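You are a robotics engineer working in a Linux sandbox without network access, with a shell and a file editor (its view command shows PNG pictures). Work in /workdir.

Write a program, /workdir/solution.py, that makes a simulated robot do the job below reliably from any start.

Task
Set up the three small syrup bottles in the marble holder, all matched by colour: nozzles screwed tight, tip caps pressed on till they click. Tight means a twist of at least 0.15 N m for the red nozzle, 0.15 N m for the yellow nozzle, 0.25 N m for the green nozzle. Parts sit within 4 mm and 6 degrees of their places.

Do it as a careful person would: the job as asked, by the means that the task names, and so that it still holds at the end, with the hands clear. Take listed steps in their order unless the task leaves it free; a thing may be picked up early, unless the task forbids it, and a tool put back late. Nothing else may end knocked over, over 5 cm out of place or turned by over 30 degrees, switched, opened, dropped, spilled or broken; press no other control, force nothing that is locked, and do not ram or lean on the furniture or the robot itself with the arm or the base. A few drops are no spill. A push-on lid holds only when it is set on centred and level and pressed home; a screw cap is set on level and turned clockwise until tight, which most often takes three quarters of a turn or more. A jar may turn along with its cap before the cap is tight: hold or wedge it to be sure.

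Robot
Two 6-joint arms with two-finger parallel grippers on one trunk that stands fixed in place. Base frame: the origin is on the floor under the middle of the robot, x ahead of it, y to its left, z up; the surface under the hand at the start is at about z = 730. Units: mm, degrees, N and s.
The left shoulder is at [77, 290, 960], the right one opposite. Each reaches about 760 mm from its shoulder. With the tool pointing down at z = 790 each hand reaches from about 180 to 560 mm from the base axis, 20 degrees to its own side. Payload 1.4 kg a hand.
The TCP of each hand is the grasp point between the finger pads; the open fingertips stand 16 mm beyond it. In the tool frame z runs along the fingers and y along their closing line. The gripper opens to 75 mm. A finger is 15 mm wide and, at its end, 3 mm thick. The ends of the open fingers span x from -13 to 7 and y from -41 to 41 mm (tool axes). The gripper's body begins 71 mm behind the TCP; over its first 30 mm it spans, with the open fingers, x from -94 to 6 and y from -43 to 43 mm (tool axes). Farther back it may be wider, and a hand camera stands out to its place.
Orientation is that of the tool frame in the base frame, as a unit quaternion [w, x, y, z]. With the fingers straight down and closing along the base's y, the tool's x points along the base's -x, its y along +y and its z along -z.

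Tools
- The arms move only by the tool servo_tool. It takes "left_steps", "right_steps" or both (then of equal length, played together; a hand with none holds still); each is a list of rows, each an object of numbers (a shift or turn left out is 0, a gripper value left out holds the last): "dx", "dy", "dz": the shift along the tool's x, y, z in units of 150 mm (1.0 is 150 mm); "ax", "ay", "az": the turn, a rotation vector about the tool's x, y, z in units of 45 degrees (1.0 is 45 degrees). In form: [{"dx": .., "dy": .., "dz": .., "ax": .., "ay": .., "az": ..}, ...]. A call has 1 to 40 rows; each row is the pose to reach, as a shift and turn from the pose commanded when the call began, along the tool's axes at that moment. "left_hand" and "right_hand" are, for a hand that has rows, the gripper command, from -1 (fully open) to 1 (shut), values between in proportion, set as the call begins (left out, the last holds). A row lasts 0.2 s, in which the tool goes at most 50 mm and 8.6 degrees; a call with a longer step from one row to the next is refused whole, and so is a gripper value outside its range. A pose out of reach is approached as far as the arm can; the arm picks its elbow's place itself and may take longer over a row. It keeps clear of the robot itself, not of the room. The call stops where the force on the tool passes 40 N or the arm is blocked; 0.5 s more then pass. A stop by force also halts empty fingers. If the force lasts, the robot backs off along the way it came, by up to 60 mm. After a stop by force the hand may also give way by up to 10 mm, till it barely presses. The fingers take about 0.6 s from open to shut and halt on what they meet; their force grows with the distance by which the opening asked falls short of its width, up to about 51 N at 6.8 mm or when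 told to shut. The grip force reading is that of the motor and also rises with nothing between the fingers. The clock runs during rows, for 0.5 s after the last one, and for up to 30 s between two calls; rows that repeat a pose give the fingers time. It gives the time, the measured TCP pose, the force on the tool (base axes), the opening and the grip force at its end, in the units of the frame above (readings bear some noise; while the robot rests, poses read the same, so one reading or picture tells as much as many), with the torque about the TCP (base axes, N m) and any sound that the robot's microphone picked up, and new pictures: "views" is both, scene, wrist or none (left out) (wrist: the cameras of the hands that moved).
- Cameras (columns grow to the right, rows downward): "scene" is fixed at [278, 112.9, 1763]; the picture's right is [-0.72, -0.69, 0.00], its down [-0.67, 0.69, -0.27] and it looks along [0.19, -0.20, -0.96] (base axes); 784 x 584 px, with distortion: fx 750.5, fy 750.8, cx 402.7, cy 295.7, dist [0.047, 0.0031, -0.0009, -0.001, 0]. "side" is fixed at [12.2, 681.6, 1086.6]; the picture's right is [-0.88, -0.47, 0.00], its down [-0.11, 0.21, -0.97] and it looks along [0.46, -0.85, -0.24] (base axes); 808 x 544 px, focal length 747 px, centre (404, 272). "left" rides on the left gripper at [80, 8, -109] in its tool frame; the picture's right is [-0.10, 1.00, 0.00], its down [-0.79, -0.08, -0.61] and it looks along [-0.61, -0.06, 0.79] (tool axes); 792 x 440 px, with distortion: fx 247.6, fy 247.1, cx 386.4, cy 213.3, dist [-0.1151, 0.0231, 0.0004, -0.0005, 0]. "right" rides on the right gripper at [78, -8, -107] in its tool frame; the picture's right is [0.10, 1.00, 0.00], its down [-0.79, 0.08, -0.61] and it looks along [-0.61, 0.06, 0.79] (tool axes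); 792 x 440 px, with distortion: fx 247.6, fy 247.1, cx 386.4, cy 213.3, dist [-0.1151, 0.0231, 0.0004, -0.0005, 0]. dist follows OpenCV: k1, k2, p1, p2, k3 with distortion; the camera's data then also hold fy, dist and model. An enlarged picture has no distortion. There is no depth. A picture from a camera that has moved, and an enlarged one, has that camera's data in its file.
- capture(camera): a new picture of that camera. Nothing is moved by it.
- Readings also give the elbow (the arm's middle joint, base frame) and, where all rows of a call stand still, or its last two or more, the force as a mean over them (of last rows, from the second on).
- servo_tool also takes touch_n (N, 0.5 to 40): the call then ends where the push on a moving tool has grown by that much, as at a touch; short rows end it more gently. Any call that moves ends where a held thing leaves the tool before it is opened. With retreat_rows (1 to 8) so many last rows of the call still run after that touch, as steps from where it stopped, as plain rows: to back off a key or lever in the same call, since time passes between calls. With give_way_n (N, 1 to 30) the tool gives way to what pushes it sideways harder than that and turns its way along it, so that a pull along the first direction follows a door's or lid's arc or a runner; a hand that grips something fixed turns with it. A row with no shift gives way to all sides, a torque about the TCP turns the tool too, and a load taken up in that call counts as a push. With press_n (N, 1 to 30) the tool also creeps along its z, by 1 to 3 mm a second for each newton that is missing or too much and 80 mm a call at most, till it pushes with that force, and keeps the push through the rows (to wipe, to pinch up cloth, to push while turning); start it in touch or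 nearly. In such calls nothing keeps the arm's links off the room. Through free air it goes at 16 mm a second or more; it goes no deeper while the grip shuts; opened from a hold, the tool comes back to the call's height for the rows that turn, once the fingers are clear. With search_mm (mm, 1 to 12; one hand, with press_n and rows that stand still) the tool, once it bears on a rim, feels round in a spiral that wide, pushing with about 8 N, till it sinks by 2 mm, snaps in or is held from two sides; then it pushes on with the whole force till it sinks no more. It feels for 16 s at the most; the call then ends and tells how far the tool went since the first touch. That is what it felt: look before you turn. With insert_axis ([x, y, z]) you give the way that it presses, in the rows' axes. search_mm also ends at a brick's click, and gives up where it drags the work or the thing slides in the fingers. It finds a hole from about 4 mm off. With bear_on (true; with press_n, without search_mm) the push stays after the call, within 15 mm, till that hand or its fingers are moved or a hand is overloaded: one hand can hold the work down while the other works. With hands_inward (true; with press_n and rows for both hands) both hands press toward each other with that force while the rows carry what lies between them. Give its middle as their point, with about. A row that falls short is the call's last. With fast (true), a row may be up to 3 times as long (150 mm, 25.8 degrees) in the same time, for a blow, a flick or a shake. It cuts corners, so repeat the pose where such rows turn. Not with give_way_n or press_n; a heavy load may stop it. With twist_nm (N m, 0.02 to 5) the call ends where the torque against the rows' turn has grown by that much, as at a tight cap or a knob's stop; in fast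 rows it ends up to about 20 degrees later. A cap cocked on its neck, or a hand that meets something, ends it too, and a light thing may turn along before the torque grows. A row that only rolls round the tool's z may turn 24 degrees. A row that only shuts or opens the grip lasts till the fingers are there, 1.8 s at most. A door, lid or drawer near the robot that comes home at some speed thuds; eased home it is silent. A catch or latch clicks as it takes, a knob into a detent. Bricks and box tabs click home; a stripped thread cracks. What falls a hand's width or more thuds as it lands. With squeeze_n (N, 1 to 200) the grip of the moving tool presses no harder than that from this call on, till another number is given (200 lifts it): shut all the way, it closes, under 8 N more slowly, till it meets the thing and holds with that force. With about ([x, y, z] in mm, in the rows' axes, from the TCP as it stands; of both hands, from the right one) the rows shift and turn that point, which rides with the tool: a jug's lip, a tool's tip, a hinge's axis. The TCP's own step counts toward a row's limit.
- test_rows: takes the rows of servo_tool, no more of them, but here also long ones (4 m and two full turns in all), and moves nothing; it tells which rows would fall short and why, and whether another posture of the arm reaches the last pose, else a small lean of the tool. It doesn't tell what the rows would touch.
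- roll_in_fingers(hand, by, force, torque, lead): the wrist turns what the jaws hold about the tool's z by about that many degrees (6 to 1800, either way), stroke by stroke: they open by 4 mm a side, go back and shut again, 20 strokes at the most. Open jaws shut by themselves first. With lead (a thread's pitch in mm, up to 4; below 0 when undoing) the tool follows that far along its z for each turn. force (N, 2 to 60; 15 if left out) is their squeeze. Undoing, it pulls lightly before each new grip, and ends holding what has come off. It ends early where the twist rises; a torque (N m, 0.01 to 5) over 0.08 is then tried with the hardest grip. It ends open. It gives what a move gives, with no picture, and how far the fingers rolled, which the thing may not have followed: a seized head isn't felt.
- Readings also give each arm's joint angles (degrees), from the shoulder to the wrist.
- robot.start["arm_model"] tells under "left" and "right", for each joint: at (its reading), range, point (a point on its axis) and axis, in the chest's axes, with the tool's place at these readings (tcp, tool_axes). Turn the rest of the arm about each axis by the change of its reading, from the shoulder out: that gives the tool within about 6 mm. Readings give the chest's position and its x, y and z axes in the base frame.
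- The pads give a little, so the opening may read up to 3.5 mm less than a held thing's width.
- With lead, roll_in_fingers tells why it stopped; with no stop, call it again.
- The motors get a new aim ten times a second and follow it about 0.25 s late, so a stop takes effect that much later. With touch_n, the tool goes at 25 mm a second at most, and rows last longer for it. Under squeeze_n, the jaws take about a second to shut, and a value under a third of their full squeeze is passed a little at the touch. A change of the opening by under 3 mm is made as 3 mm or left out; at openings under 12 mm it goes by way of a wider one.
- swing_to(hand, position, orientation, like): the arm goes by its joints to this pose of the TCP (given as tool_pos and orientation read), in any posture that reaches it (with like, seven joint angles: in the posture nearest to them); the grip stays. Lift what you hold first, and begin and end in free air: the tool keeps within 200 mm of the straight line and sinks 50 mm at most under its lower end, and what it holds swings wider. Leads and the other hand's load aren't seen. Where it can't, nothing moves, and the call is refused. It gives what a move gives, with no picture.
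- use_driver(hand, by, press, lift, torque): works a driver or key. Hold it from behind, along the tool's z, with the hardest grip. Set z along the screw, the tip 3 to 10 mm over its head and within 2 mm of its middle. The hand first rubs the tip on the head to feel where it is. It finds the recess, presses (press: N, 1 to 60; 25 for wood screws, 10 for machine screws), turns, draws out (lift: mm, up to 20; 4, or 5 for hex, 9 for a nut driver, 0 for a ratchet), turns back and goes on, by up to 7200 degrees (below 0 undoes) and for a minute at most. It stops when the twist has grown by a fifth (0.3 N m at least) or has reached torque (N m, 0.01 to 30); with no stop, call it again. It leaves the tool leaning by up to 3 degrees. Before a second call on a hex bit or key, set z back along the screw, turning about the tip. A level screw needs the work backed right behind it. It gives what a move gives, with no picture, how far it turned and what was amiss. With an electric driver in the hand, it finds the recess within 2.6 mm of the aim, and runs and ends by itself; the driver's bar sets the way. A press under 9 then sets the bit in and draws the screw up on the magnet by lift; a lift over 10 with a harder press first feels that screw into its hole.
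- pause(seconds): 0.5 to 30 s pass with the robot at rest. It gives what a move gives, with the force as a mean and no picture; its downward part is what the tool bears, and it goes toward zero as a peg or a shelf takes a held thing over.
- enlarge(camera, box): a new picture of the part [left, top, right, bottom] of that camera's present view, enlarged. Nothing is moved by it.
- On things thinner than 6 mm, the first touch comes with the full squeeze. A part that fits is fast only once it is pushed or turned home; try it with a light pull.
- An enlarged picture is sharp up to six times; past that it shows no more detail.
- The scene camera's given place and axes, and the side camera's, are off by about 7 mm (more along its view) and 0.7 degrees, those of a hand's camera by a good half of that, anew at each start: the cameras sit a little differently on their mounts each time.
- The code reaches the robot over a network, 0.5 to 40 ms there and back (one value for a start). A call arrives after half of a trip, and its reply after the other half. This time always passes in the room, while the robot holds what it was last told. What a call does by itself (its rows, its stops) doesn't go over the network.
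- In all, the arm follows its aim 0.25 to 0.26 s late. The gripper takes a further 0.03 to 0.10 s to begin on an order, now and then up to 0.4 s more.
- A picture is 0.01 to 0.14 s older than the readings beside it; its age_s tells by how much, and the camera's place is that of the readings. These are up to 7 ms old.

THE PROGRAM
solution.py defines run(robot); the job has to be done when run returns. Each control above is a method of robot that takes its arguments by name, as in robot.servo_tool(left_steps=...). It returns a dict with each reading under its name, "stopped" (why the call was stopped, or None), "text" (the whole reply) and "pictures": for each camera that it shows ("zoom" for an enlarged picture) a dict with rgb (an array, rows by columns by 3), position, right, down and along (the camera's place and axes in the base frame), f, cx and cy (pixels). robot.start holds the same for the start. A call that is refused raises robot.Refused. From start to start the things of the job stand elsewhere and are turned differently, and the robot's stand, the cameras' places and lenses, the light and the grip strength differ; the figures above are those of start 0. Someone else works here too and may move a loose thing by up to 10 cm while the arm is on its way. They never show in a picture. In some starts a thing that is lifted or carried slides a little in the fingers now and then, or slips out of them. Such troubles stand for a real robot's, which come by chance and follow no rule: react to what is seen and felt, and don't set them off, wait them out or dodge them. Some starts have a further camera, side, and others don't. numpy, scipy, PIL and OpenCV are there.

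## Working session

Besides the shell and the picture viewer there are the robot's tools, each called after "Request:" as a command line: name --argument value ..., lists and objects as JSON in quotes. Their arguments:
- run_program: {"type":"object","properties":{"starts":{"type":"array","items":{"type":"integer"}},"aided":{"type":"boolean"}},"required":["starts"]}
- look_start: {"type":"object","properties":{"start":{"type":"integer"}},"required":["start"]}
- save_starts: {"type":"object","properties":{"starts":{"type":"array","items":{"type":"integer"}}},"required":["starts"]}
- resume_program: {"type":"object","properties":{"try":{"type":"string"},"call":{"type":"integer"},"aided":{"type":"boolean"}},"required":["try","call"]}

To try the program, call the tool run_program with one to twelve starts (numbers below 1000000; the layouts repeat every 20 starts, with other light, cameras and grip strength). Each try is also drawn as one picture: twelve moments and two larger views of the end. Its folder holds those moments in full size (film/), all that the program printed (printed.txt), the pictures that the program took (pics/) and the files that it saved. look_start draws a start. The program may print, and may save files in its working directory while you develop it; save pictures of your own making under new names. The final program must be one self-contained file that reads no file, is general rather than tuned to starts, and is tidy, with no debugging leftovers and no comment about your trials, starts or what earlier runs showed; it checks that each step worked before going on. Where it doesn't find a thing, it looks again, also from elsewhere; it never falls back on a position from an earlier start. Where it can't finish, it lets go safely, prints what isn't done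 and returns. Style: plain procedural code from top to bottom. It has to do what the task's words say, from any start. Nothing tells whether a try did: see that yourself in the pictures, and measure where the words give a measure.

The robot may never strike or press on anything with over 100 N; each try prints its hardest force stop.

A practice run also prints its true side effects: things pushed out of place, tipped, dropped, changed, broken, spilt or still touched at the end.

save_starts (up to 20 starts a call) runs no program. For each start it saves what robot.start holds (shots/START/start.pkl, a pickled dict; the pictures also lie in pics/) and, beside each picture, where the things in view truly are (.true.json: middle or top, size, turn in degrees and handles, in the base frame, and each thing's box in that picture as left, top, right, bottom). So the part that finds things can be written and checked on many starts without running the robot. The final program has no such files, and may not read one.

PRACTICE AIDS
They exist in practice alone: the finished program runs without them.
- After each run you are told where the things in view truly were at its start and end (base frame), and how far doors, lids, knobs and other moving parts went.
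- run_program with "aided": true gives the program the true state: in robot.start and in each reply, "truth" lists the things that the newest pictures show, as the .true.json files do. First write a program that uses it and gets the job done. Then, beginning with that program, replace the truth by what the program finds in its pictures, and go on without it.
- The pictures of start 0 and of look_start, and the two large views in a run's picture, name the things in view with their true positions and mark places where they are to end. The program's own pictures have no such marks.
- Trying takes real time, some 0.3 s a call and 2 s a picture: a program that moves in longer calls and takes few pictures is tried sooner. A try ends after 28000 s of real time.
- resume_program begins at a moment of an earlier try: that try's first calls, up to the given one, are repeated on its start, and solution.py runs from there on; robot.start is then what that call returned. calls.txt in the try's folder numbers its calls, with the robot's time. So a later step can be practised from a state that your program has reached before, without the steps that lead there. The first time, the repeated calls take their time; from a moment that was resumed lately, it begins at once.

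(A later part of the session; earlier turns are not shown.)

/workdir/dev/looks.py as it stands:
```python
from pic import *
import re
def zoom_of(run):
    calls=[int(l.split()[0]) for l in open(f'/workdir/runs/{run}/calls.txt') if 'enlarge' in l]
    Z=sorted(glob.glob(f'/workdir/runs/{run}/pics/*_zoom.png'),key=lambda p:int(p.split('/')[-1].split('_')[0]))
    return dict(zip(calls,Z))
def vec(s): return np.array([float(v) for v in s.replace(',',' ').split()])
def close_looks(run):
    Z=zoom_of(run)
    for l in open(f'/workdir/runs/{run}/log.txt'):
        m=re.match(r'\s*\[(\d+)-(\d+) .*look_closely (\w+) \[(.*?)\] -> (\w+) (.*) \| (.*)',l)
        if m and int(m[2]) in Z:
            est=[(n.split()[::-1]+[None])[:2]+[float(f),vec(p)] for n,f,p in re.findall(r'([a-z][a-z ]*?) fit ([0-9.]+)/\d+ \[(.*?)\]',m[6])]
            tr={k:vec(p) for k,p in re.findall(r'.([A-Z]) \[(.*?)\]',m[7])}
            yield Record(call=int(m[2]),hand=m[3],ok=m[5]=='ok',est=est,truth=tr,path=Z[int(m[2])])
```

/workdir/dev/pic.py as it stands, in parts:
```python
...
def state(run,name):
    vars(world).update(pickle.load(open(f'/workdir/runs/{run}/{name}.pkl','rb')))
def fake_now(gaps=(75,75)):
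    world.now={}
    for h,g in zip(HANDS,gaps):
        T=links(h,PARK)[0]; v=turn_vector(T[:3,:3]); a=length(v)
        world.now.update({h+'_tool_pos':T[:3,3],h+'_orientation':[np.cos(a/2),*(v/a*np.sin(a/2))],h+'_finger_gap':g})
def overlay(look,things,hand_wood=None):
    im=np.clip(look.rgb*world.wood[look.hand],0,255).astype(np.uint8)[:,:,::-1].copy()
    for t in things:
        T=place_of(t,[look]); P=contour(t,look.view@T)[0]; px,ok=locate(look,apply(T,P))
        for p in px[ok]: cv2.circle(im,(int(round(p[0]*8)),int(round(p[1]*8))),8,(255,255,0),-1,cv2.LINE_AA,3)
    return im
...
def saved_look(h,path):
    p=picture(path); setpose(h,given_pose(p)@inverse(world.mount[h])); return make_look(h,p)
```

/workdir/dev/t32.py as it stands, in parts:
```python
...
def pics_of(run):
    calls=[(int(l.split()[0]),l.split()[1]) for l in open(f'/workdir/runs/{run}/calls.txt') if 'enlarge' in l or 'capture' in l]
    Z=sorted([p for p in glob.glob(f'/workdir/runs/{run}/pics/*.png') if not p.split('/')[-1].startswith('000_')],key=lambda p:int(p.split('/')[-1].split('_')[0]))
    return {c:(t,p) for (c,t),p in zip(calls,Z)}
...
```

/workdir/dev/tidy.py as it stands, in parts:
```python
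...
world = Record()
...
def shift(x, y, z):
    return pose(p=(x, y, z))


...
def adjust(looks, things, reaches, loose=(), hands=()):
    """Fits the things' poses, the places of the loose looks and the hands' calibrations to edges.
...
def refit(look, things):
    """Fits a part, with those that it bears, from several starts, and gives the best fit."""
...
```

```bash
cd /workdir; for s in 116 117 118 119; do echo == $s; grep -E "Setback|Done|Not done|END|!\[|stopped:|RAISED|back_out|seek" runs/035_start$s/log.txt | cut -c1-200; done; for s in 116 117 118 119; do echo == $s;  grep -E "feel|on floor|over well" runs/035_start$s/log.txt | cut -c1-130; done
```

```text
== 116
   [149] servo_tool {'twist_nm': 0.15} stopped: stopped in row 3 (right hand): the torque grew by the amount asked; the commanded pose is now the measured one
  [202-202 t382 cpu0.1] seek [1] green cap -> True 
   ![261] heard: snap
 [365-365 t622 cpu0.1] seek [1] yellow bottle -> False 
   [471] servo_tool {'twist_nm': 0.15} stopped: stopped in row 11 (right hand): the torque grew by the amount asked; the commanded pose is now the measured one
   [482] servo_tool {'twist_nm': 0.15} stopped: stopped in row 3 (right hand): the torque grew by the amount asked; the commanded pose is now the measured one
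   ![556] heard: snap
   [743] servo_tool {'twist_nm': 0.15} stopped: stopped in row 7 (right hand): the torque grew by the amount asked; the commanded pose is now the measured one
 [778-779 t1239 cpu0.2] look_closely right ['red nozzle'] -> RAISED red nozzle fit 0.36/92 [453.4 -55.7 837.6] | 
[760-779 t1239 cpu2.7] press_cap_on red nozzle red bottle red cap -> RAISED 
Setback: the red nozzle isn't seen where it should be
[779-795 t1273 cpu0.7] back_out -> None 
   ![874] heard: snap
Done: all three bottles are set up in the holder.
END t1447
== 117
   [207] servo_tool {'twist_nm': 0.15} stopped: stopped in row 7 (left hand): the torque grew by the amount asked; the commanded pose is now the measured one
[223-361 t528 cpu4.9] press_cap_on green nozzle green bottle green cap -> RAISED 
Setback: the green cap doesn't click on
[361-375 t554 cpu0.6] back_out -> None 
 [411-411 t627 cpu0.4] seek [10] red nozzle -> True 
 [411-411 t627 cpu0.6] seek [10] yellow cap -> True 
   ![474] heard: snap
   [661] servo_tool {'twist_nm': 0.15} stopped: stopped in row 5 (left hand): the torque grew by the amount asked; the commanded pose is now the measured one
   ![743] heard: snap
   [927] servo_tool {'twist_nm': 0.15} stopped: stopped in row 10 (left hand): the torque grew by the amount asked; the commanded pose is now the measured one
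   [941] servo_tool {'twist_nm': 0.15} stopped: stopped in row 2 (left hand): the torque grew by the amount asked; the commanded pose is now the measured one
   ![996] heard: snap
Done: all three bottles are set up in the holder.
END t1555
== 118
  [63-63 t148 cpu0.2] seek [1] holder -> True 
   [155] servo_tool {'twist_nm': 0.15} stopped: stopped in row 3 (left hand): the torque grew by the amount asked; the commanded pose is now the measured one
   ![233] heard: snap
   [410] servo_tool {'twist_nm': 0.15} stopped: stopped in row 4 (right hand): the torque grew by the amount asked; the commanded pose is now the measured one
   ![484] heard: snap
  [495-495 t804 cpu0.0] seek [1] yellow nozzle -> True 
 [511-511 t821 cpu0.1] seek [1] holder -> True 
 [515-515 t825 cpu0.1] seek [1] green cap -> True 
   [688] servo_tool {'twist_nm': 0.15} stopped: stopped in row 3 (left hand): the torque grew by the amount asked; the commanded pose is now the measured one
   ![768] heard: snap
Done: all three bottles are set up in the holder.
END t1270
== 119
   [198] servo_tool {'twist_nm': 0.15} stopped: stopped in row 10 (left hand): the torque grew by the amount asked; the commanded pose is now the measured one
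   [214] servo_tool {'twist_nm': 0.15} stopped: stopped in row 2 (left hand): the torque grew by the amount asked; the commanded pose is now the measured one
   ![275] heard: snap
   [500] servo_tool {'twist_nm': 0.15} stopped: stopped in row 10 (right hand): the torque grew by the amount asked; the commanded pose is now the measured one
   [514] servo_tool {'twist_nm': 0.15} stopped: stopped in row 2 (right hand): the torque grew by the amount asked; the commanded pose is now the measured one
   ![599] heard: snap
   [817] servo_tool {'twist_nm': 0.15} stopped: stopped in row 3 (right hand): the torque grew by the amount asked; the commanded pose is now the measured one
   ![894] heard: snap
Done: all three bottles are set up in the holder.
END t1408
== 116
  *[293] over well q7 -24 green bottle [572.1  45.2 765.1] tilt 0.4 F [ 3.   1.5 -0.5] Mz -0.03 gap 37.8 
  *[294] feel -5 push 1.4 q7 -24 green bottle [573.6  47.  765.9] tilt 0.6 F [-2.  -0.4 -1.6] Mz 0.03 gap 37.8 
  *[295] feel -4 push 2.5 q7 -24 green bottle [576.5  48.3 765.8] tilt 1.1 F [-0.9 -0.4 -2.4] Mz 0.01 gap 37.8 
  *[296] feel -3 push 1.1 q7 -24 green bottle [574.5  47.3 757. ] tilt 0.9 F [ 5.9  2.6 -1. ] Mz 0.01 gap 37.8 
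  *[297] on floor q7 -24 green bottle [575.1  47.9 739.7] tilt 1.0 F [ 1.4 -0.9 -0.5] Mz 0.00 gap 37.8 
  *[590] over well q7 -21 yellow bottle [504.2  73.6 765.9] tilt 0.4 F [ 1.6 -1.1 -1.1] Mz -0.01 gap 38.1 
  *[591] feel -5 push 1.3 q7 -21 yellow bottle [505.7  73.2 764. ] tilt 0.6 F [ 1.  -0.7 -0.4] Mz 0.00 gap 38.1 
  *[592] feel -4 push 0.6 q7 -21 yellow bottle [504.8  72.8 758.4] tilt 0.6 F [ 2.8 -0.3 -0.2] Mz 0.03 gap 38.1 
  *[593] feel -3 push 1.5 q7 -21 yellow bottle [505.4  72.4 756.4] tilt 0.7 F [ 0.6 -0.6 -1.3] Mz 0.05 gap 38.1 
  *[594] on floor q7 -21 yellow bottle [505.3  71.6 739.6] tilt 0.9 F [-0.4  0.3  2.8] Mz -0.01 gap 38.1 
  *[902] over well q7 45 red bottle [431.1  87.1 763.7] tilt 0.8 F [ 2.3  3.3 -1.8] Mz 0.00 gap 38.1 
  *[903] feel -5 push 0.9 q7 45 red bottle [432.1  87.8 760.6] tilt 0.6 F [ 1.2  1.4 -1.5] Mz 0.00 gap 38.1 
  *[904] feel -4 push 0.7 q7 45 red bottle [431.9  87.7 756.3] tilt 0.6 F [ 1.5  2.2 -0.5] Mz 0.00 gap 38.1 
  *[905] on floor q7 45 red bottle [432.4  88.7 739.8] tilt 0.5 F [2.6 3.5 4.3] Mz -0.01 gap 38.1 
== 117
  *[505] over well q7 27 green bottle [567.1  80.8 767.7] tilt 0.1 F [ 3.4 -0.9 -0.2] Mz 0.00 gap 38.2 
  *[506] feel -5 push -0.5 q7 27 green bottle [565.9  80.1 761.8] tilt 0.2 F [ 2.1 -0.9 -1.7] Mz 0.01 gap 38.2 
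  *[507] feel -4 push -0.4 q7 27 green bottle [565.4  80.2 758. ] tilt 0.3 F [ 2.4 -1.4 -1.2] Mz -0.01 gap 38.2 
  *[508] feel -3 push -0.6 q7 27 green bottle [565.6  80.6 753.5] tilt 0.3 F [ 2.6 -1.3 -0.6] Mz 0.02 gap 38.2 
  *[509] on floor q7 27 green bottle [567.4  80.3 740.3] tilt 0.0 F [-4.5  1.2  2.5] Mz 0.04 gap 38.2 
  *[773] over well q7 27 yellow bottle [497.  108.9 767.7] tilt 0.1 F [ 3.5 -1.3 -1.1] Mz 0.01 gap 37.8 
  *[774] feel -5 push -0.3 q7 27 yellow bottle [496.7 107.8 763.8] tilt 0.1 F [-4.6  1.5 -2.5] Mz -0.02 gap 37.8 
  *[775] feel -4 push 1.5 q7 27 yellow bottle [499.2 108.2 763.5] tilt 0.3 F [-3.2  0.8 -2. ] Mz 0.04 gap 37.8 
  *[776] feel -3 push 1.6 q7 27 yellow bottle [496.6 106.9 759.8] tilt 0.1 F [-2.4  0.9 -1.6] Mz 0.01 gap 37.8 
  *[777] feel -2 push 3.2 q7 27 yellow bottle [498.6 107.3 758.9] tilt 0.4 F [ 3.3 -1.9 -0.8] Mz 0.05 gap 37.8 
  *[778] feel -1 push 1.9 q7 27 yellow bottle [496.8 107.1 752.3] tilt 0.2 F [ 0.7 -0.2 -0.3] Mz 0.03 gap 37.8 
  *[779] on floor q7 27 yellow bottle [498.2 106.5 739.3] tilt 0.5 F [ 4.3 -2.9  2.1] Mz 0.05 gap 37.8 
  *[1030] over well q7 12 red bottle [427.8 135.  767.8] tilt 0.1 F [ 1.2 -0.3 -1.9] Mz 0.03 gap 37.8 
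  *[1031] feel -5 push 2.8 q7 12 red bottle [429.1 134.2 765.7] tilt 0.3 F [ 1.3 -1.  -0.7] Mz 0.01 gap 37.8 
  *[1032] feel -4 push 2.4 q7 12 red bottle [428.1 133.9 761.1] tilt 0.3 F [ 0.2 -0.3 -0.7] Mz -0.01 gap 37.8 
  *[1033] feel -3 push 3.0 q7 12 red bottle [427.7 134.8 757.9] tilt 0.3 F [-0.7  0.1 -0.7] Mz -0.01 gap 37.8 
  *[1034] feel -2 push 3.5 q7 12 red bottle [428.5 134.2 754.6] tilt 0.5 F [ 0.4 -0.8 -1.3] Mz 0.02 gap 37.8 
  *[1035] on floor q7 12 red bottle [429.8 134.2 738.3] tilt 0.8 F [ 2.2 -1.2  4. ] Mz -0.02 gap 37.8 
== 118
  *[264] over well q7 -14 red bottle [615.5 109.9 766.8] tilt 0.4 F [-0.5  0.3 -1.3] Mz -0.03 gap 38.0 
  *[265] feel -5 push 1.9 q7 -14 red bottle [617.4 110.2 766.2] tilt 0.2 F [-1.5  0.2 -0.6] Mz 0.05 gap 38.0 
  *[266] feel -4 push 1.6 q7 -14 red bottle [616.3 109.1 761.2] tilt 0.3 F [ 0.5 -1.4 -1.4] Mz -0.02 gap 38.0 
  *[267] feel -3 push 0.9 q7 -14 red bottle [615.9 109.3 755.1] tilt 0.3 F [ 2.8  0.3 -0.7] Mz -0.02 gap 38.0 
  *[268] on floor q7 -14 red bottle [617.2 109.1 739.5] tilt 0.3 F [ 3.  -2.   0.6] Mz -0.01 gap 38.0 
  *[523] over well q7 15 yellow bottle [613.1 180.6 768.3] tilt 0.2 F [-0.1  0.6 -2.6] Mz -0.01 gap 38.0 
  *[524] feel -5 push -0.0 q7 15 yellow bottle [614.7 180.5 767.6] tilt 0.1 F [-1.9  1.2 -2.1] Mz -0.02 gap 38.0 
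  *[525] feel -4 push 0.8 q7 15 yellow bottle [617.8 179.7 766.2] tilt 0.6 F [ 1.3 -0.4 -0.8] Mz 0.02 gap 38.0 
  *[526] feel -3 push -1.7 q7 15 yellow bottle [614.2 182.8 754.9] tilt 0.3 F [ 7.5 -2.2 -1.4] Mz 0.03 gap 38.0 
  *[527] on floor q7 15 yellow bottle [614.7 181.5 739.2] tilt 0.5 F [ 0.8  0.3 -0.7] Mz -0.02 gap 38.0 
  *[801] over well q7 7 green bottle [613.2 257.7 767.9] tilt 0.4 F [-4.6  0.7 -2.6] Mz 0.01 gap 38.0 
  *[802] feel -5 push 1.9 q7 7 green bottle [614.7 257.7 765.9] tilt 0.5 F [ 1.2 -0.4 -1.7] Mz 0.02 gap 38.0 
  *[803] feel -4 push 1.5 q7 7 green bottle [613.5 258.5 760.8] tilt 0.4 F [ 0.4  0.  -0.1] Mz 0.02 gap 38.0 
  *[804] feel -3 push 2.2 q7 7 green bottle [614.6 258.  758.8] tilt 0.4 F [1.1 0.  0. ] Mz 0.00 gap 38.0 
  *[805] feel -2 push 2.2 q7 7 green bottle [613.3 257.1 754.6] tilt 0.4 F [-1.1  0.4 -0.6] Mz 0.00 gap 38.0 
  *[806] on floor q7 7 green bottle [614.9 258.6 738.6] tilt 0.6 F [ 0.  -1.1  2.6] Mz 0.00 gap 38.0 
== 119
  *[305] over well q7 18 red bottle [634.2  96.3 764.2] tilt 0.3 F [-1.4  1.  -1.4] Mz -0.01 gap 37.8 
  *[306] feel -5 push 1.5 q7 18 red bottle [636.8  96.  764.5] tilt 0.3 F [ 6.6 -2.7 -0.1] Mz 0.01 gap 37.8 
  *[307] feel -4 push 0.3 q7 18 red bottle [636.   96.6 756.5] tilt 0.2 F [ 4.4 -2.1 -0.7] Mz 0.06 gap 37.8 
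  *[308] on floor q7 18 red bottle [638.1  96.1 741.9] tilt 0.7 F [ 4.3 -2.4 -0.2] Mz 0.02 gap 37.8 
  *[632] over well q7 24 yellow bottle [566.   71.6 765.3] tilt 0.4 F [ 7.   6.2 -1.1] Mz 0.04 gap 37.5 
  *[633] feel -5 push 0.4 q7 24 yellow bottle [565.8  71.4 761.2] tilt 0.2 F [ 1.6  1.5 -0.5] Mz 0.01 gap 37.5 
  *[634] feel -4 push 0.2 q7 24 yellow bottle [565.2  71.1 756.7] tilt 0.2 F [ 0.9 -0.2 -0.8] Mz 0.02 gap 37.5 
  *[635] on floor q7 24 yellow bottle [565.7  72.5 741. ] tilt 0.4 F [-2.4 -2.1 -0.4] Mz 0.05 gap 37.5 
  *[923] over well q7 29 green bottle [494.8  49.  767.4] tilt 0.3 F [ 5.2 -3.4  0.1] Mz -0.02 gap 38.1 
  *[924] feel -5 push 0.3 q7 29 green bottle [494.8  50.9 762.6] tilt 0.3 F [-2.3  1.6 -3.1] Mz 0.03 gap 38.1 
  *[925] feel -4 push 1.3 q7 29 green bottle [496.2  49.5 760.8] tilt 0.4 F [-1.1  0.2  0.3] Mz 0.02 gap 38.1 
  *[926] feel -3 push 0.7 q7 29 green bottle [494.5  48.9 755.4] tilt 0.3 F [ 2.1 -1.3 -1.1] Mz 0.00 gap 38.1 
  *[927] on floor q7 29 green bottle [495.6  48.4 740.3] tilt 0.6 F [ 2.4 -0.5  3.1] Mz 0.02 gap 38.1 
```

View /workdir/runs/035_start117/film.png

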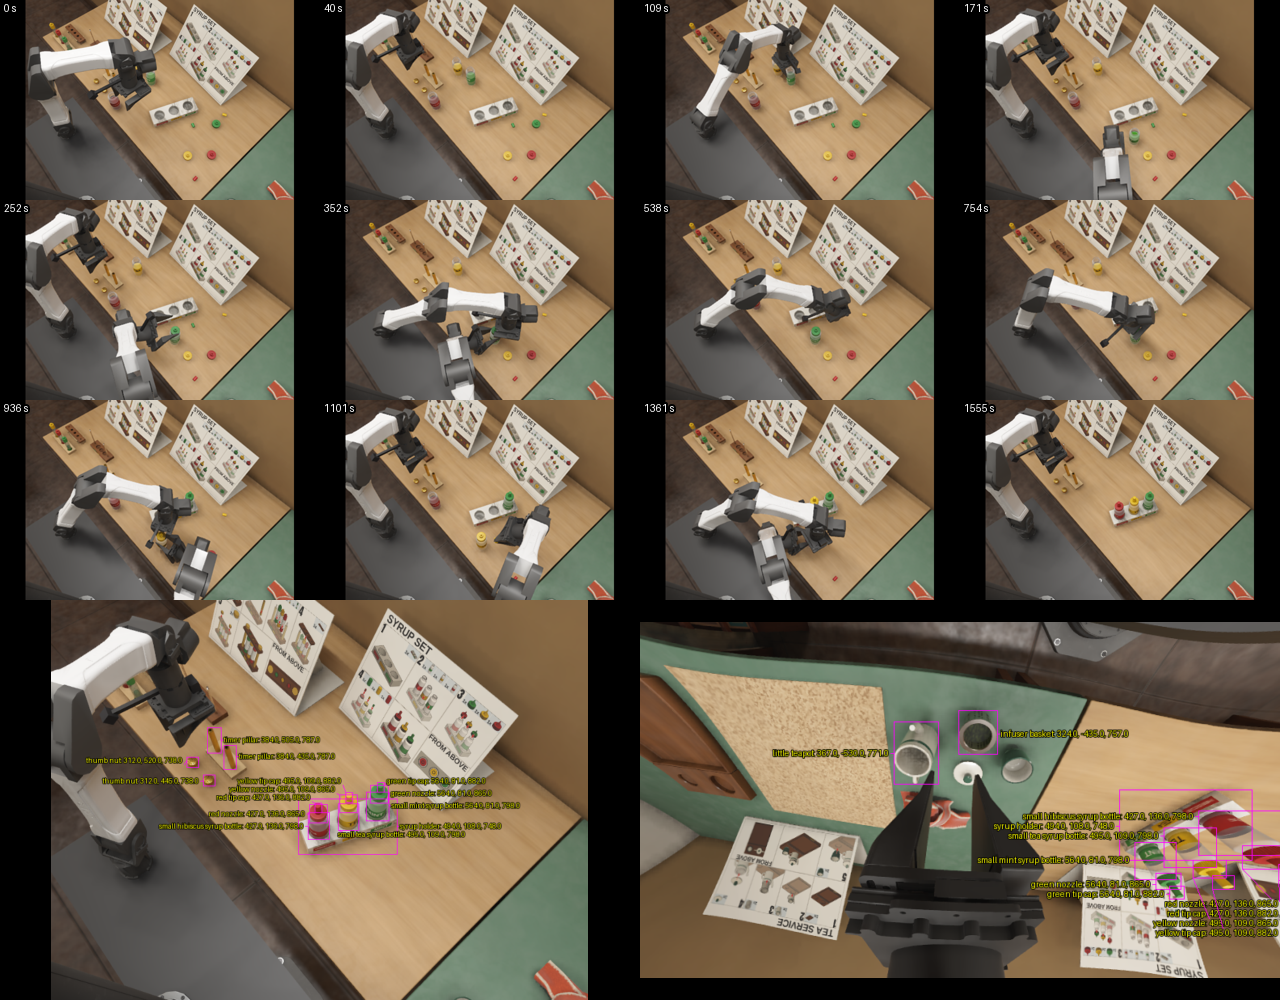

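```bash
cd /workdir; echo 116; awk '/checkpoint c11/,/checkpoint c12/' runs/035_start116/log.txt | cut -c1-200; echo 117; awk '/checkpoint c3 /,/checkpoint c6 /' runs/035_start117/log.txt | cut -c1-190
```

```text
116
checkpoint c11 call 760
 [760-760 t1202 cpu0.6] best_grip red cap [453.4 -55.7 873.6] True -> right cost 18 head 83 tilt -5 
  [760-760 t1202 cpu0.6] best_grip red cap [453.4 -55.7 873.6] True -> right cost 18 head 83 tilt -5 
  [760-763 t1214 cpu0.2] travel left [280.3 459.7 965.8] -> None 
  [764-766 t1220 cpu0.1] travel right [ 433.4 -187.5  795.1] -> None 
  [767-768 t1220 cpu0.1] look_closely right ['red cap'] -> ok red cap fit 0.97/66 [ 433.1 -196.7  736.2] | 
  [768-768 t1220 cpu0.0] hole_evidence [1] red cap -> 4.0 
 [760-772 t1225 cpu1.0] take red cap [453.4 -55.7 873.6] True -> True 
  *[772] fetched q7 -58 red cap [ 430.  -197.4  738.3] tilt 90.5 F [-0.5 -0.9 -0.4] Mz 0.02 gap 12.5 
 [772-776 t1239 cpu0.6] travel right [479.2 -96.  900.8] -> None 
 [778-779 t1239 cpu0.2] look_closely right ['red nozzle'] -> RAISED red nozzle fit 0.36/92 [453.4 -55.7 837.6] | 
[760-779 t1239 cpu2.7] press_cap_on red nozzle red bottle red cap -> RAISED 
Setback: the red nozzle isn't seen where it should be
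checkpoint c12 call 779
117
checkpoint c3 call 223
 [223-223 t390 cpu0.4] best_grip green cap [407.5  -0.3 873.6] True -> left cost 15 head -111 tilt 35 
  [223-223 t390 cpu0.3] best_grip green cap [407.5  -0.3 873.6] True -> left cost 15 head -111 tilt 35 
  [223-226 t401 cpu0.1] travel right [ 279.  -462.   967.4] -> None 
  [227-232 t413 cpu0.4] travel left [532.7  27.9 786.9] -> None 
  [235-236 t415 cpu0.0] look_closely left ['green cap'] -> ok green cap fit 1.00/33 [523.6 -11.7 735.5] | 
  [236-236 t415 cpu0.0] hole_evidence [1] green cap -> 0.0 
 [223-242 t425 cpu1.0] take green cap [407.5  -0.3 873.6] True -> True 
  *[242] fetched q7 -79 green cap [521.9 -13.5 739.7] tilt 89.9 F [-3.4  1.6  0.4] Mz 0.05 gap 12.2 
 [242-246 t442 cpu0.6] travel left [461.4  28.5 902.4] -> None 
 [249-250 t443 cpu0.1] look_closely left ['green nozzle'] -> ok green nozzle fit 0.65/62 [407.2   0.6 837.7] | 
  *[250] sighted fit 0.65 along -0.5 q7 83 green cap [456.6  17.9 900.3] tilt 0.7 F [0.3 0.7 0.1] Mz -0.02 gap 12.2 
 [250-257 t449 cpu0.0] line_up green cap -10 [407.2   0.6 878.8] -> None err [0.4 0.2 0. ]
  *[257] cap lined q7 90 green cap [406.8   0.4 888.8] tilt 0.1 F [0.4 0.  0.1] Mz -0.01 gap 12.2 
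  *[258] press lag 5 q7 90 green cap [407.9   1.4 884.6] tilt 0.1 F [ 0.2 -0.2  0.9] Mz 0.02 gap 12.2 
  *[259] press lag 8 q7 90 green cap [407.4   0.  883.3] tilt 0.2 F [-0.1  0.4  2. ] Mz -0.03 gap 12.2 
  *[260] press lag 12 q7 90 green cap [407.1  -0.7 883.3] tilt 0.7 F [0.  0.4 1.4] Mz -0.02 gap 12.2 
  *[261] press lag 15 q7 90 green cap [407.2  -1.5 882.9] tilt 1.3 F [-0.3  1.   3. ] Mz 0.02 gap 12.2 
 [267-268 t457 cpu0.2] look_closely left ['green nozzle'] -> ok green nozzle fit 0.66/62 [407.    0.8 838. ] | 
  *[268] sighted fit 0.69 along -0.1 q7 83 green cap [456.7  16.8 901.2] tilt 0.6 F [-1.2 -0.1  1. ] Mz 0.00 gap 12.2 
 [268-275 t463 cpu0.0] line_up green cap -10 [407.    0.8 879.1] -> None err [0.6 0.3 0.4]
  *[275] cap lined q7 90 green cap [406.4   0.3 888.7] tilt 0.6 F [ 1.6 -0.6  0.7] Mz -0.01 gap 12.2 
  *[276] press lag 5 q7 90 green cap [405.9   1.2 884.9] tilt 0.5 F [-0.2 -0.1  0.4] Mz 0.00 gap 12.2 
  *[277] press lag 8 q7 90 green cap [406.1  -0.1 884. ] tilt 0.7 F [-0.9  1.1  1.4] Mz -0.01 gap 12.2 
  *[278] press lag 12 q7 89 green cap [408.6  -1.  884. ] tilt 0.8 F [-0.7  0.   2.3] Mz -0.01 gap 12.2 
  *[279] press lag 16 q7 89 green cap [406.9  -1.5 883.8] tilt 1.4 F [ 2.8 -0.6  1.6] Mz -0.01 gap 12.2 
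 [285-286 t471 cpu0.2] look_closely left ['green nozzle'] -> ok green nozzle fit 0.68/62 [407.2   1.  837.9] | 
  *[286] sighted fit 0.65 along -0.2 q7 82 green cap [458.6  16.6 902.2] tilt 0.6 F [-2.  -0.3  0.3] Mz 0.00 gap 12.2 
 [286-298 t480 cpu0.1] line_up green cap -10 [406.4  -1.  879. ] -> None err [ 0.2  0.3 -0.1]
  *[298] cap lined q7 90 green cap [406.3  -1.4 889.1] tilt 0.3 F [-0.4 -0.7  0.9] Mz -0.02 gap 12.2 
  *[299] press lag 6 q7 90 green cap [406.2  -0.8 885.3] tilt 0.3 F [-0.7 -0.2 -0.6] Mz 0.01 gap 12.2 
  *[300] press lag 8 q7 89 green cap [407.6  -0.6 883.6] tilt 0.3 F [ 0.3 -0.3  3.3] Mz 0.03 gap 12.2 
  *[301] press lag 12 q7 90 green cap [406.8  -3.3 883.7] tilt 1.0 F [0.2 0.3 2.6] Mz 0.00 gap 12.2 
 [307-308 t487 cpu0.2] look_closely left ['green nozzle'] -> ok green nozzle fit 0.69/62 [407.4   1.1 837.9] | 
  *[308] sighted fit 0.62 along -0.2 q7 82 green cap [456.9  17.3 900.6] tilt 0.5 F [-1.2  0.4  0.3] Mz 0.02 gap 12.2 
 [308-314 t492 cpu0.0] line_up green cap -10 [408.2   3.2 879. ] -> None err [-0.3  0.7  0.8]
  *[314] cap lined q7 89 green cap [408.5   2.4 888.2] tilt 0.6 F [ 0.5 -0.3 -0.2] Mz 0.01 gap 12.2 
  *[315] press lag 5 q7 89 green cap [408.2   2.4 883.8] tilt 0.4 F [-0.6 -0.9  1.7] Mz 0.01 gap 12.2 
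  *[316] press lag 9 q7 89 green cap [408.7   1.9 883.6] tilt 0.5 F [0.2 0.  2.3] Mz -0.03 gap 12.2 
  *[317] press lag 13 q7 89 green cap [408.2   2.4 883.1] tilt 0.7 F [-1.1 -0.2  2.5] Mz 0.02 gap 12.2 
 [323-324 t499 cpu0.1] look_closely left ['green nozzle'] -> ok green nozzle fit 0.66/62 [407.    0.7 838.1] | 
  *[324] sighted fit 0.68 along -0.2 q7 82 green cap [456.5  17.7 902.7] tilt 0.7 F [-1.6  0.3 -0.3] Mz -0.02 gap 12.2 
 [324-334 t508 cpu0.1] line_up green cap -10 [405.    1.5 879.2] -> None err [ 0.6 -0.3  0.9]
  *[334] cap lined q7 90 green cap [404.3   1.6 888.3] tilt 0.6 F [0.3 0.6 0.4] Mz -0.02 gap 12.2 
  *[335] press lag 6 q7 90 green cap [405.    1.4 885.9] tilt 0.6 F [-0.6  0.3 -0.3] Mz -0.02 gap 12.2 
  *[336] press lag 8 q7 89 green cap [404.6   0.7 883.9] tilt 0.4 F [-3.1  1.   1.4] Mz 0.00 gap 12.2 
  *[337] press lag 12 q7 89 green cap [405.6   0.3 883.4] tilt 0.9 F [-0.6 -0.2  2. ] Mz -0.01 gap 12.2 
  *[338] press lag 16 q7 90 green cap [405.3  -0.  883. ] tilt 0.9 F [-0.1  0.5  2.4] Mz -0.04 gap 12.2 
 [344-345 t515 cpu0.2] look_closely left ['green nozzle'] -> ok green nozzle fit 0.68/62 [407.5   0.9 838. ] | 
  *[345] sighted fit 0.63 along -0.2 q7 82 green cap [457.5  16.7 902.2] tilt 0.7 F [-1.1 -0.8 -0.1] Mz 0.01 gap 12.2 
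 [345-355 t523 cpu0.0] line_up green cap -10 [409.5   0.1 879.1] -> None err [-0.7 -0.3  1.1]
  *[355] cap lined q7 90 green cap [410.3   0.4 888.1] tilt 0.2 F [ 1.5 -0.1 -0.6] Mz 0.03 gap 12.2 
  *[356] press lag 5 q7 90 green cap [411.1  -0.3 885.2] tilt 0.2 F [-0.4 -0.1  0.9] Mz 0.03 gap 12.2 
  *[357] press lag 8 q7 90 green cap [410.8  -0.4 883.7] tilt 0.5 F [0.9 0.4 2.3] Mz 0.01 gap 12.2 
  *[358] press lag 12 q7 90 green cap [410.6  -0.5 883.5] tilt 0.6 F [-0.5  0.4  2.7] Mz 0.00 gap 12.2 
  *[359] press lag 15 q7 90 green cap [410.3  -2.  883. ] tilt 1.4 F [-0.4  1.1  3.3] Mz 0.00 gap 12.2 
[223-361 t528 cpu4.9] press_cap_on green nozzle green bottle green cap -> RAISED 
Setback: the green cap doesn't click on
checkpoint c4 call 361
 [363-366 t540 cpu0.3] travel left [520.   -9.7 755.6] -> None 
 [371-373 t547 cpu0.0] travel right [ 279.  -462.   967.4] -> None 
 [373-375 t554 cpu0.1] travel left [286.1 446.6 962.3] -> None 
[361-375 t554 cpu0.6] back_out -> None 
 [411-411 t627 cpu0.4] seek [10] red nozzle -> True 
 [411-411 t627 cpu0.6] seek [10] yellow cap -> True 
[375-411 t627 cpu2.5] look_again -> None 
checkpoint c5 call 411
 [411-411 t627 cpu0.3] best_grip green cap [406.   -0.6 873.3] True -> left cost 15 head -28 tilt 30 
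  [411-411 t627 cpu0.3] best_grip green cap [406.   -0.6 873.3] True -> left cost 15 head -28 tilt 30 
  [412-414 t637 cpu0.1] travel left [496.7   4.7 789.2] -> None 
  [415-416 t637 cpu0.0] look_closely left ['green cap'] -> ok green cap fit 0.97/66 [526.  -10.8 735. ] | 
  [416-416 t637 cpu0.0] hole_evidence [1] green cap -> -4.0 
  [416-416 t637 cpu0.4] best_grip green cap [406.   -0.6 873.3] True -> None 
 [411-416 t637 cpu1.1] take green cap [406.   -0.6 873.3] True -> False 
 [416-416 t637 cpu0.4] best_grip green cap [406.   -0.6 873.3] True -> None 
 [416-416 t637 cpu0.2] best_grip green cap [300. -20. 735.] -> right cost 12 head 61 tilt 20 
 [416-416 t637 cpu0.3] best_grip green cap [406.   -0.6 873.3] True -> right cost 35 head 151 tilt 20 
 [416-416 t637 cpu0.2] best_grip green cap [300.  40. 735.] -> right cost 12 head 61 tilt 20 
 [416-416 t637 cpu0.2] best_grip green cap [406.   -0.6 873.3] True -> None 
 [416-416 t637 cpu0.2] best_grip green cap [480. -60. 735.] -> right cost 12 head 61 tilt 20 
 [416-416 t637 cpu0.0] best_grip green cap [406.   -0.6 873.3] True -> None 
 [416-416 t637 cpu2.2] best_grip green cap [360.  60. 735.] -> left cost 16 head -29 tilt 35 
 [416-416 t637 cpu0.4] best_grip green cap [406.   -0.6 873.3] True -> None 
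 [416-416 t637 cpu0.2] best_grip green cap [ 420. -220.  735.] -> right cost 12 head 61 tilt 20 
 [416-416 t637 cpu0.8] best_grip green cap [406.   -0.6 873.3] True -> right cost 15 head -29 tilt -5 
   [416-416 t637 cpu0.2] best_grip green cap [ 420. -220.  735.] False -> right cost 12 head 61 tilt 20 
   [416-418 t650 cpu0.1] travel left [286.1 446.6 962.3] -> None 
   [419-421 t658 cpu0.1] travel right [516.8 -27.5 792.4] -> None 
   [423-424 t659 cpu0.0] look_closely right ['green cap'] -> ok green cap fit 0.80/66 [526.7  -7.8 735. ] | 
   [424-424 t659 cpu0.0] hole_evidence [1] green cap -> 0.0 
  [416-430 t669 cpu0.7] take green cap [ 420. -220.  735.] -> True 
  [430-432 t675 cpu0.4] travel right [ 419.3 -221.3  757.4] -> None 
 [416-438 t680 cpu1.2] move_over green cap [ 420. -220.  730.] -> None 
 [438-438 t680 cpu0.7] best_grip green cap [406.   -0.6 873.3] True -> right cost 15 head -30 tilt -5 
  [438-438 t680 cpu0.7] best_grip green cap [406.   -0.6 873.3] True -> right cost 15 head -30 tilt -5 
  [438-441 t692 cpu0.1] travel right [ 427.6 -225.6  793.9] -> None 
  [442-443 t692 cpu0.1] look_closely right ['green cap'] -> ok green cap fit 0.79/66 [ 418.1 -220.2  734.9] | 
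  [443-443 t692 cpu0.0] hole_evidence [1] green cap -> 4.0 
 [438-449 t699 cpu1.1] take green cap [406.   -0.6 873.3] True -> True 
  *[449] fetched q7 37 green cap [ 417.1 -220.1  735.5] tilt 90.1 F [ 2.4  0.1 -1.2] Mz 0.02 gap 13.0 
 [449-453 t713 cpu0.4] travel right [451.1  12.8 900.5] -> None 
 [455-456 t713 cpu0.0] look_closely right ['green nozzle'] -> ok green nozzle fit 0.86/90 [405.7  -0.3 834.6] | 
  *[456] sighted fit 0.75 along -5.7 q7 -5 green cap [454.5  20.2 899.6] tilt 7.8 F [0.6 0.  0.1] Mz -0.01 gap 13.0 
 [456-461 t718 cpu0.0] line_up green cap -10 [405.7  -0.3 875.7] -> None err [-0.3 -0.  -0.4]
  *[461] cap lined q7 -13 green cap [406.   -0.3 886.1] tilt 0.2 F [-0.5 -0.5  0.5] Mz 0.00 gap 13.0 
  *[462] press lag 1 q7 -13 green cap [405.1  -0.4 881.7] tilt 0.2 F [ 0.4 -0.7  0.5] Mz 0.02 gap 13.0 
  *[463] press lag 1 q7 -14 green cap [405.4  -0.7 877.5] tilt 0.3 F [-0.7 -0.1  0.7] Mz 0.04 gap 13.0 
  *[464] press lag 1 q7 -13 green cap [406.7   0.1 873.3] tilt 0.5 F [ 0.6 -1.3  1.2] Mz 0.01 gap 13.0 
  *[465] press lag 3 q7 -13 green cap [406.9  -0.7 870.6] tilt 0.5 F [-0.9 -0.6  1.4] Mz -0.04 gap 13.0 
  *[466] press lag 6 q7 -13 green cap [407.    1.  870.3] tilt 1.0 F [-0.5  0.2  1.1] Mz -0.02 gap 13.0 
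  *[467] press lag 10 q7 -14 green cap [407.5   1.  870. ] tilt 1.3 F [-0.8 -0.1  1.9] Mz -0.01 gap 13.0 
  *[468] press lag 14 q7 -13 green cap [408.1   1.6 869.8] tilt 1.0 F [-1.3 -1.2  2.9] Mz 0.00 gap 13.0 
  *[469] press lag 18 q7 -13 green cap [408.8   1.7 869.6] tilt 1.3 F [-0.9 -0.4  3.2] Mz -0.01 gap 12.6 
  *[470] press lag 22 q7 -13 green cap [409.2   1.2 869.4] tilt 1.7 F [-0.6 -0.3  4.3] Mz 0.01 gap 12.6 
  *[471] press lag 26 q7 -13 green cap [408.5   1.5 868.9] tilt 1.5 F [ 1.  -1.7  5. ] Mz 0.02 gap 12.6 
  *[472] press lag 30 q7 -14 green cap [409.7  -0.1 868.6] tilt 1.7 F [-1.9 -0.7  5.6] Mz -0.07 gap 12.6 
  *[473] press lag 34 q7 -13 green cap [408.6   1.4 868.4] tilt 1.3 F [-0.4 -1.5  5.4] Mz -0.02 gap 12.6 
   ![474] heard: snap
  *[474] press lag 37 q7 -13 green cap [408.8   1.6 867.4] tilt 1.4 F [-1.6 -1.5  7.4] Mz -0.04 gap 12.6 
  *[475] press lag 41 q7 -13 green cap [408.7   1.9 867.3] tilt 1.5 F [-1.4 -1.5  7.3] Mz -0.05 gap 12.6 
[411-478 t731 cpu10.3] press_cap_on green nozzle green bottle green cap -> None 
checkpoint c6 call 478
```

```bash
cd /workdir; for s in 116 117 118 119; do echo == $s; python - $s <<'E'
import re,sys
row=[]
for l in open(f'/workdir/runs/035_start{sys.argv[1]}/log.txt'):
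    m=re.search(r'\] step (-?[\d.]+) q7 (-?\d+)',l)
    if m: row.append(m.group(1)[1:] if m.group(1)[0]=='0' else m.group(1))
    if '] stroke' in l: row.append('S')
    if ' tighten ' in l: print(' '.join(row)); row=[]
    if ' steady ' in l: print('  ',l.strip()[:110])
E
done
```

```text
== 116
   [86-102 t223 cpu0.9] steady green nozzle green cap -> left cost 21 head 52 arc 6 z 78
S S S S S S S .22 .29 .31 .34 .38 .38 .43 .44 .30 .39 .38 .42 .62
   [381-395 t669 cpu1.3] steady yellow nozzle yellow cap -> left cost 17 head -150 arc 6 z 78
S S S S S S S S .12 .21 .20 S .21 .26 .21 .26 .27 .69
   [655-671 t1080 cpu1.0] steady red nozzle red cap -> left cost 17 head -158 arc 6 z 78
S S S S S S S S .23 .20 .20 .24 .32 .23 .24 .53
== 117
   [116-129 t260 cpu1.2] steady green nozzle green cap -> right cost 16 head 158 arc 6 z 78
S S S S S S S S S .22 .24 .33 .34 .39 .39 .41 .47
   [572-583 t893 cpu0.7] steady yellow nozzle yellow cap -> right cost 31 head -75 arc 5 z 78
S S S S S S S S S S S .12 .19 .24 .24 .23 .24 .37 .47
   [844-858 t1297 cpu1.3] steady red nozzle red cap -> right cost 23 head 150 arc 6 z 78
S S S S S S S S .14 .19 .21 .18 S .17 .22 .21 .20 .53
== 118
   [88-97 t198 cpu0.9] steady red nozzle red cap -> right cost 26 head -83 arc 6 z 82
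S S S S S S S S .23 .23 .20 .20 .25 .21 .30 .54
   [319-333 t568 cpu1.3] steady yellow nozzle yellow cap -> left cost 21 head 90 arc 5 z 78
S S S S S S S S S .16 .19 .25 .23 .26 .27 .30 .50
   [596-613 t969 cpu3.6] steady green nozzle green cap -> right cost 17 head 142 arc 6 z 78
S S S S S S S S S .23 .27 .26 .31 .33 .38 .39 .47
== 119
   [112-129 t244 cpu3.8] steady red nozzle red cap -> right cost 18 head 150 arc 6 z 78
S S S S S S S S .12 .21 .19 .22 .26 .23 .25 S .20 .27 .18 .36 .66
   [416-433 t678 cpu3.9] steady yellow nozzle yellow cap -> left cost 20 head -165 arc 6 z 78
S S S S S S S S .12 .17 .17 .23 .28 .26 S .16 .21 .49
   [714-727 t1118 cpu1.4] steady green nozzle green cap -> left cost 22 head 82 arc 5 z 78
S S S S S S S S S S .21 .23 .26 .32 .30 .36 .39 .38 .42 .51
```

```bash
cd /workdir/dev; cat t32.py | head -30; cat pic.py; awk '/checkpoint c12/,/checkpoint c14/' ../runs/035_start116/log.txt | cut -c1-200 | head -30; grep -h "look_closely" ../runs/035_start11?/log.txt | grep -o -E "(red|yellow|green) (nozzle|cap|bottle) fit [0-9.]+" | awk '{k=$1" "$2; n[k]++; s[k]+=$4; if(!(k in m)||$4<m[k])m[k]=$4} END{for(k in n)print k,n[k],s[k]/n[k],m[k]}' | sort
```

```text
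from looks import *
import os
def pics_of(run):
    calls=[(int(l.split()[0]),l.split()[1]) for l in open(f'/workdir/runs/{run}/calls.txt') if 'enlarge' in l or 'capture' in l]
    Z=sorted([p for p in glob.glob(f'/workdir/runs/{run}/pics/*.png') if not p.split('/')[-1].startswith('000_')],key=lambda p:int(p.split('/')[-1].split('_')[0]))
    return {c:(t,p) for (c,t),p in zip(calls,Z)}
if __name__=='__main__':
  ims=[]
  for run,cs in (('029_start9',(1584,1585,1651,1652)),('029_start10',(327,328)),('029_start11',(309,310))):
    P=pics_of(run)
    for c in cs:
        t,p=P[c]; d=json.load(open(p.replace('.png','.json'))); print(run,c,t,os.path.basename(p),d['position'],d['along'],d.get('age_s'))
        ims.append(cv2.resize(cv2.imread(p),(560,311)))
  cv2.imwrite('v1.png',np.vstack([np.hstack(ims[i:i+2]) for i in range(0,8,2)]))
from x import *
import core, json, cv2, glob
from core import *
def picture(path):
    d=json.load(open(path.replace('.png','.json'))); d=dict(d); d['rgb']=cv2.imread(path)[:,:,::-1].copy(); return d
def state(run,name):
    vars(world).update(pickle.load(open(f'/workdir/runs/{run}/{name}.pkl','rb')))
def fake_now(gaps=(75,75)):
    world.now={}
    for h,g in zip(HANDS,gaps):
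        T=links(h,PARK)[0]; v=turn_vector(T[:3,:3]); a=length(v)
        world.now.update({h+'_tool_pos':T[:3,3],h+'_orientation':[np.cos(a/2),*(v/a*np.sin(a/2))],h+'_finger_gap':g})
def overlay(look,things,hand_wood=None):
    im=np.clip(look.rgb*world.wood[look.hand],0,255).astype(np.uint8)[:,:,::-1].copy()
    for t in things:
        T=place_of(t,[look]); P=contour(t,look.view@T)[0]; px,ok=locate(look,apply(T,P))
        for p in px[ok]: cv2.circle(im,(int(round(p[0]*8)),int(round(p[1]*8))),8,(255,255,0),-1,cv2.LINE_AA,3)
    return im
def setpose(h,T):
    v=turn_vector(T[:3,:3]); a=length(v); world.now.update({h+'_tool_pos':T[:3,3],h+'_orientation':[np.cos(a/2),*(v/a*np.sin(a/2))]})
def saved_look(h,path):
    p=picture(path); setpose(h,given_pose(p)@inverse(world.mount[h])); return make_look(h,p)
checkpoint c12 call 779
 [781-785 t1256 cpu0.4] travel right [ 442.7 -196.8  749.1] -> None 
 [791-793 t1267 cpu0.0] travel left [280.3 459.7 965.8] -> None 
 [793-795 t1273 cpu0.1] travel right [ 286.5 -449.2  965. ] -> None 
[779-795 t1273 cpu0.7] back_out -> None 
[795-830 t1343 cpu1.1] look_again -> None 
checkpoint c13 call 830
 [830-830 t1343 cpu0.5] best_grip red cap [450.1 -53.4 874.1] True -> right cost 16 head -2 tilt -5 
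  [830-830 t1343 cpu0.5] best_grip red cap [450.1 -53.4 874.1] True -> right cost 16 head -2 tilt -5 
  [831-833 t1351 cpu0.1] travel right [ 444.  -193.7  794.8] -> None 
  [835-836 t1352 cpu0.0] look_closely right ['red cap'] -> ok red cap fit 0.83/66 [ 433.8 -192.9  735.9] | 
  [836-836 t1352 cpu0.0] hole_evidence [1] red cap -> 4.0 
 [830-842 t1357 cpu0.7] take red cap [450.1 -53.4 874.1] True -> True 
  *[842] fetched q7 14 red cap [ 431.6 -194.2  738.1] tilt 90.7 F [ 1.5  0.6 -1.2] Mz 0.02 gap 12.8 
 [842-846 t1372 cpu0.4] travel right [474.6 -94.4 900.8] -> None 
 [848-849 t1372 cpu0.1] look_closely right ['red nozzle'] -> ok red nozzle fit 0.77/86 [446.3 -54.9 833. ] | 
  *[849] sighted fit 0.83 along -5.3 q7 4 red cap [480.6 -91.1 901.3] tilt 7.4 F [-0.6 -0.4  0.2] Mz 0.00 gap 12.8 
 [849-858 t1379 cpu0.0] line_up red cap -10 [446.3 -54.9 874.1] -> None err [ 0.3 -0.1  0.4]
  *[858] cap lined q7 13 red cap [446.  -54.7 883.7] tilt 0.6 F [0.  0.1 0.7] Mz 0.00 gap 12.8 
  *[859] press lag 5 q7 13 red cap [446.6 -54.4 880.8] tilt 0.2 F [0.1 0.8 0.5] Mz -0.04 gap 12.8 
  *[860] press lag 4 q7 13 red cap [446.1 -55.1 875.3] tilt 0.4 F [-0.7 -0.4  0.9] Mz 0.01 gap 12.8 
  *[861] press lag 5 q7 13 red cap [446.9 -55.6 871.9] tilt 0.2 F [0.2 0.3 1.4] Mz 0.02 gap 12.8 
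  *[862] press lag 8 q7 13 red cap [448.  -54.4 870.6] tilt 0.9 F [-0.5  0.   2.1] Mz -0.01 gap 12.8 
  *[863] press lag 11 q7 13 red cap [447.9 -54.3 870.2] tilt 1.1 F [-2.  -1.1  2.4] Mz 0.00 gap 12.8 
  *[864] press lag 15 q7 13 red cap [447.7 -53.8 869.8] tilt 1.3 F [0.3 0.3 3.2] Mz -0.02 gap 12.8 
  *[865] press lag 19 q7 13 red cap [447.4 -53.1 869.4] tilt 1.4 F [ 0.2 -0.5  3.9] Mz -0.04 gap 12.8 
  *[866] press lag 23 q7 13 red cap [447.9 -52.6 869. ] tilt 1.5 F [-0.3 -0.3  5.6] Mz 0.00 gap 12.8 
  *[867] press lag 27 q7 13 red cap [448.7 -53.3 868.8] tilt 1.4 F [-2.1 -1.   3.4] Mz 0.02 gap 12.8 
  *[868] press lag 31 q7 13 red cap [449.4 -52.5 868.9] tilt 1.6 F [-0.7 -0.5  2.7] Mz 0.00 gap 12.8 
  *[869] press lag 35 q7 13 red cap [448.7 -51.8 868.6] tilt 1.5 F [-1.1 -0.2  5.6] Mz -0.01 gap 12.8 
green bottle 13 0.712308 0.57
green cap 12 0.800833 0.55
green nozzle 75 0.867733 0.58
red bottle 12 0.7575 0.66
red cap 6 0.861667 0.72
red nozzle 68 0.916912 0.36
yellow bottle 16 0.718125 0.54
yellow cap 9 0.881111 0.68
yellow nozzle 74 0.936757 0.70
```

```bash
cd /workdir/dev; cat > t71.py <<'E'
from t32 import *
run='035_start116'; P=pics_of(run); state(run,'c12'); fake_now(); world.now['right_finger_gap']=12.5
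look=saved_look('right',P[779][1]); n=world.things['nozzle','red']; n0=n.at.copy(); ims=[overlay(look,[n])]
print(n0[:3,3],n.sd)
for off in [(0,0,0),(0,0,-4),(0,0,4),(-5,0,0),(-5,0,-4)]:
    for reaches in ((4,2,1.2,1.2),(10,5,2.5,1.2,1.2)):
        n.at=shift(*off)@n0; adjust([look],[n],reaches); print(off,len(reaches),n.at[:3,3].round(1),'%.2f'%n.fit)
for sd in (2,3,5):
    n.at=n0.copy(); n.sd=np.array([40,40,sd,.002,.002,1e-4]); print(sd,refit(look,[n]),n.at[:3,3].round(1),n.fit)
ims.append(overlay(look,[n]))
cv2.imwrite('v1.png',np.hstack([cv2.resize(i,(792,440)) for i in ims]))
E
timeout 100 python t71.py
```

```text
[453.38 -55.67 837.6 ] [40. 40.  1.  0.  0.  0.]
(0, 0, 0) 4 [458.5 -49.8 837.9] 0.17
(0, 0, 0) 5 [452.9 -51.7 835.7] 0.34
(0, 0, -4) 4 [448.7 -58.5 833.7] 0.28
(0, 0, -4) 5 [452.8 -51.9 833.6] 0.43
(0, 0, 4) 4 [453.8 -54.  842.5] 0.12
(0, 0, 4) 5 [458.5 -49.8 842.2] 0.17
(-5, 0, 0) 4 [452.8 -51.8 836.6] 0.26
(-5, 0, 0) 5 [445.6 -54.4 833.7] 0.77
(-5, 0, -4) 4 [445.6 -54.5 833.7] 0.78
(-5, 0, -4) 5 [445.5 -54.5 833.7] 0.76
2 True [445.5 -54.5 833.7] 0.7674418604651163
3 True [445.5 -54.5 833.7] 0.7674418604651163
5 True [445.6 -54.5 833.7] 0.7790697674418605
```

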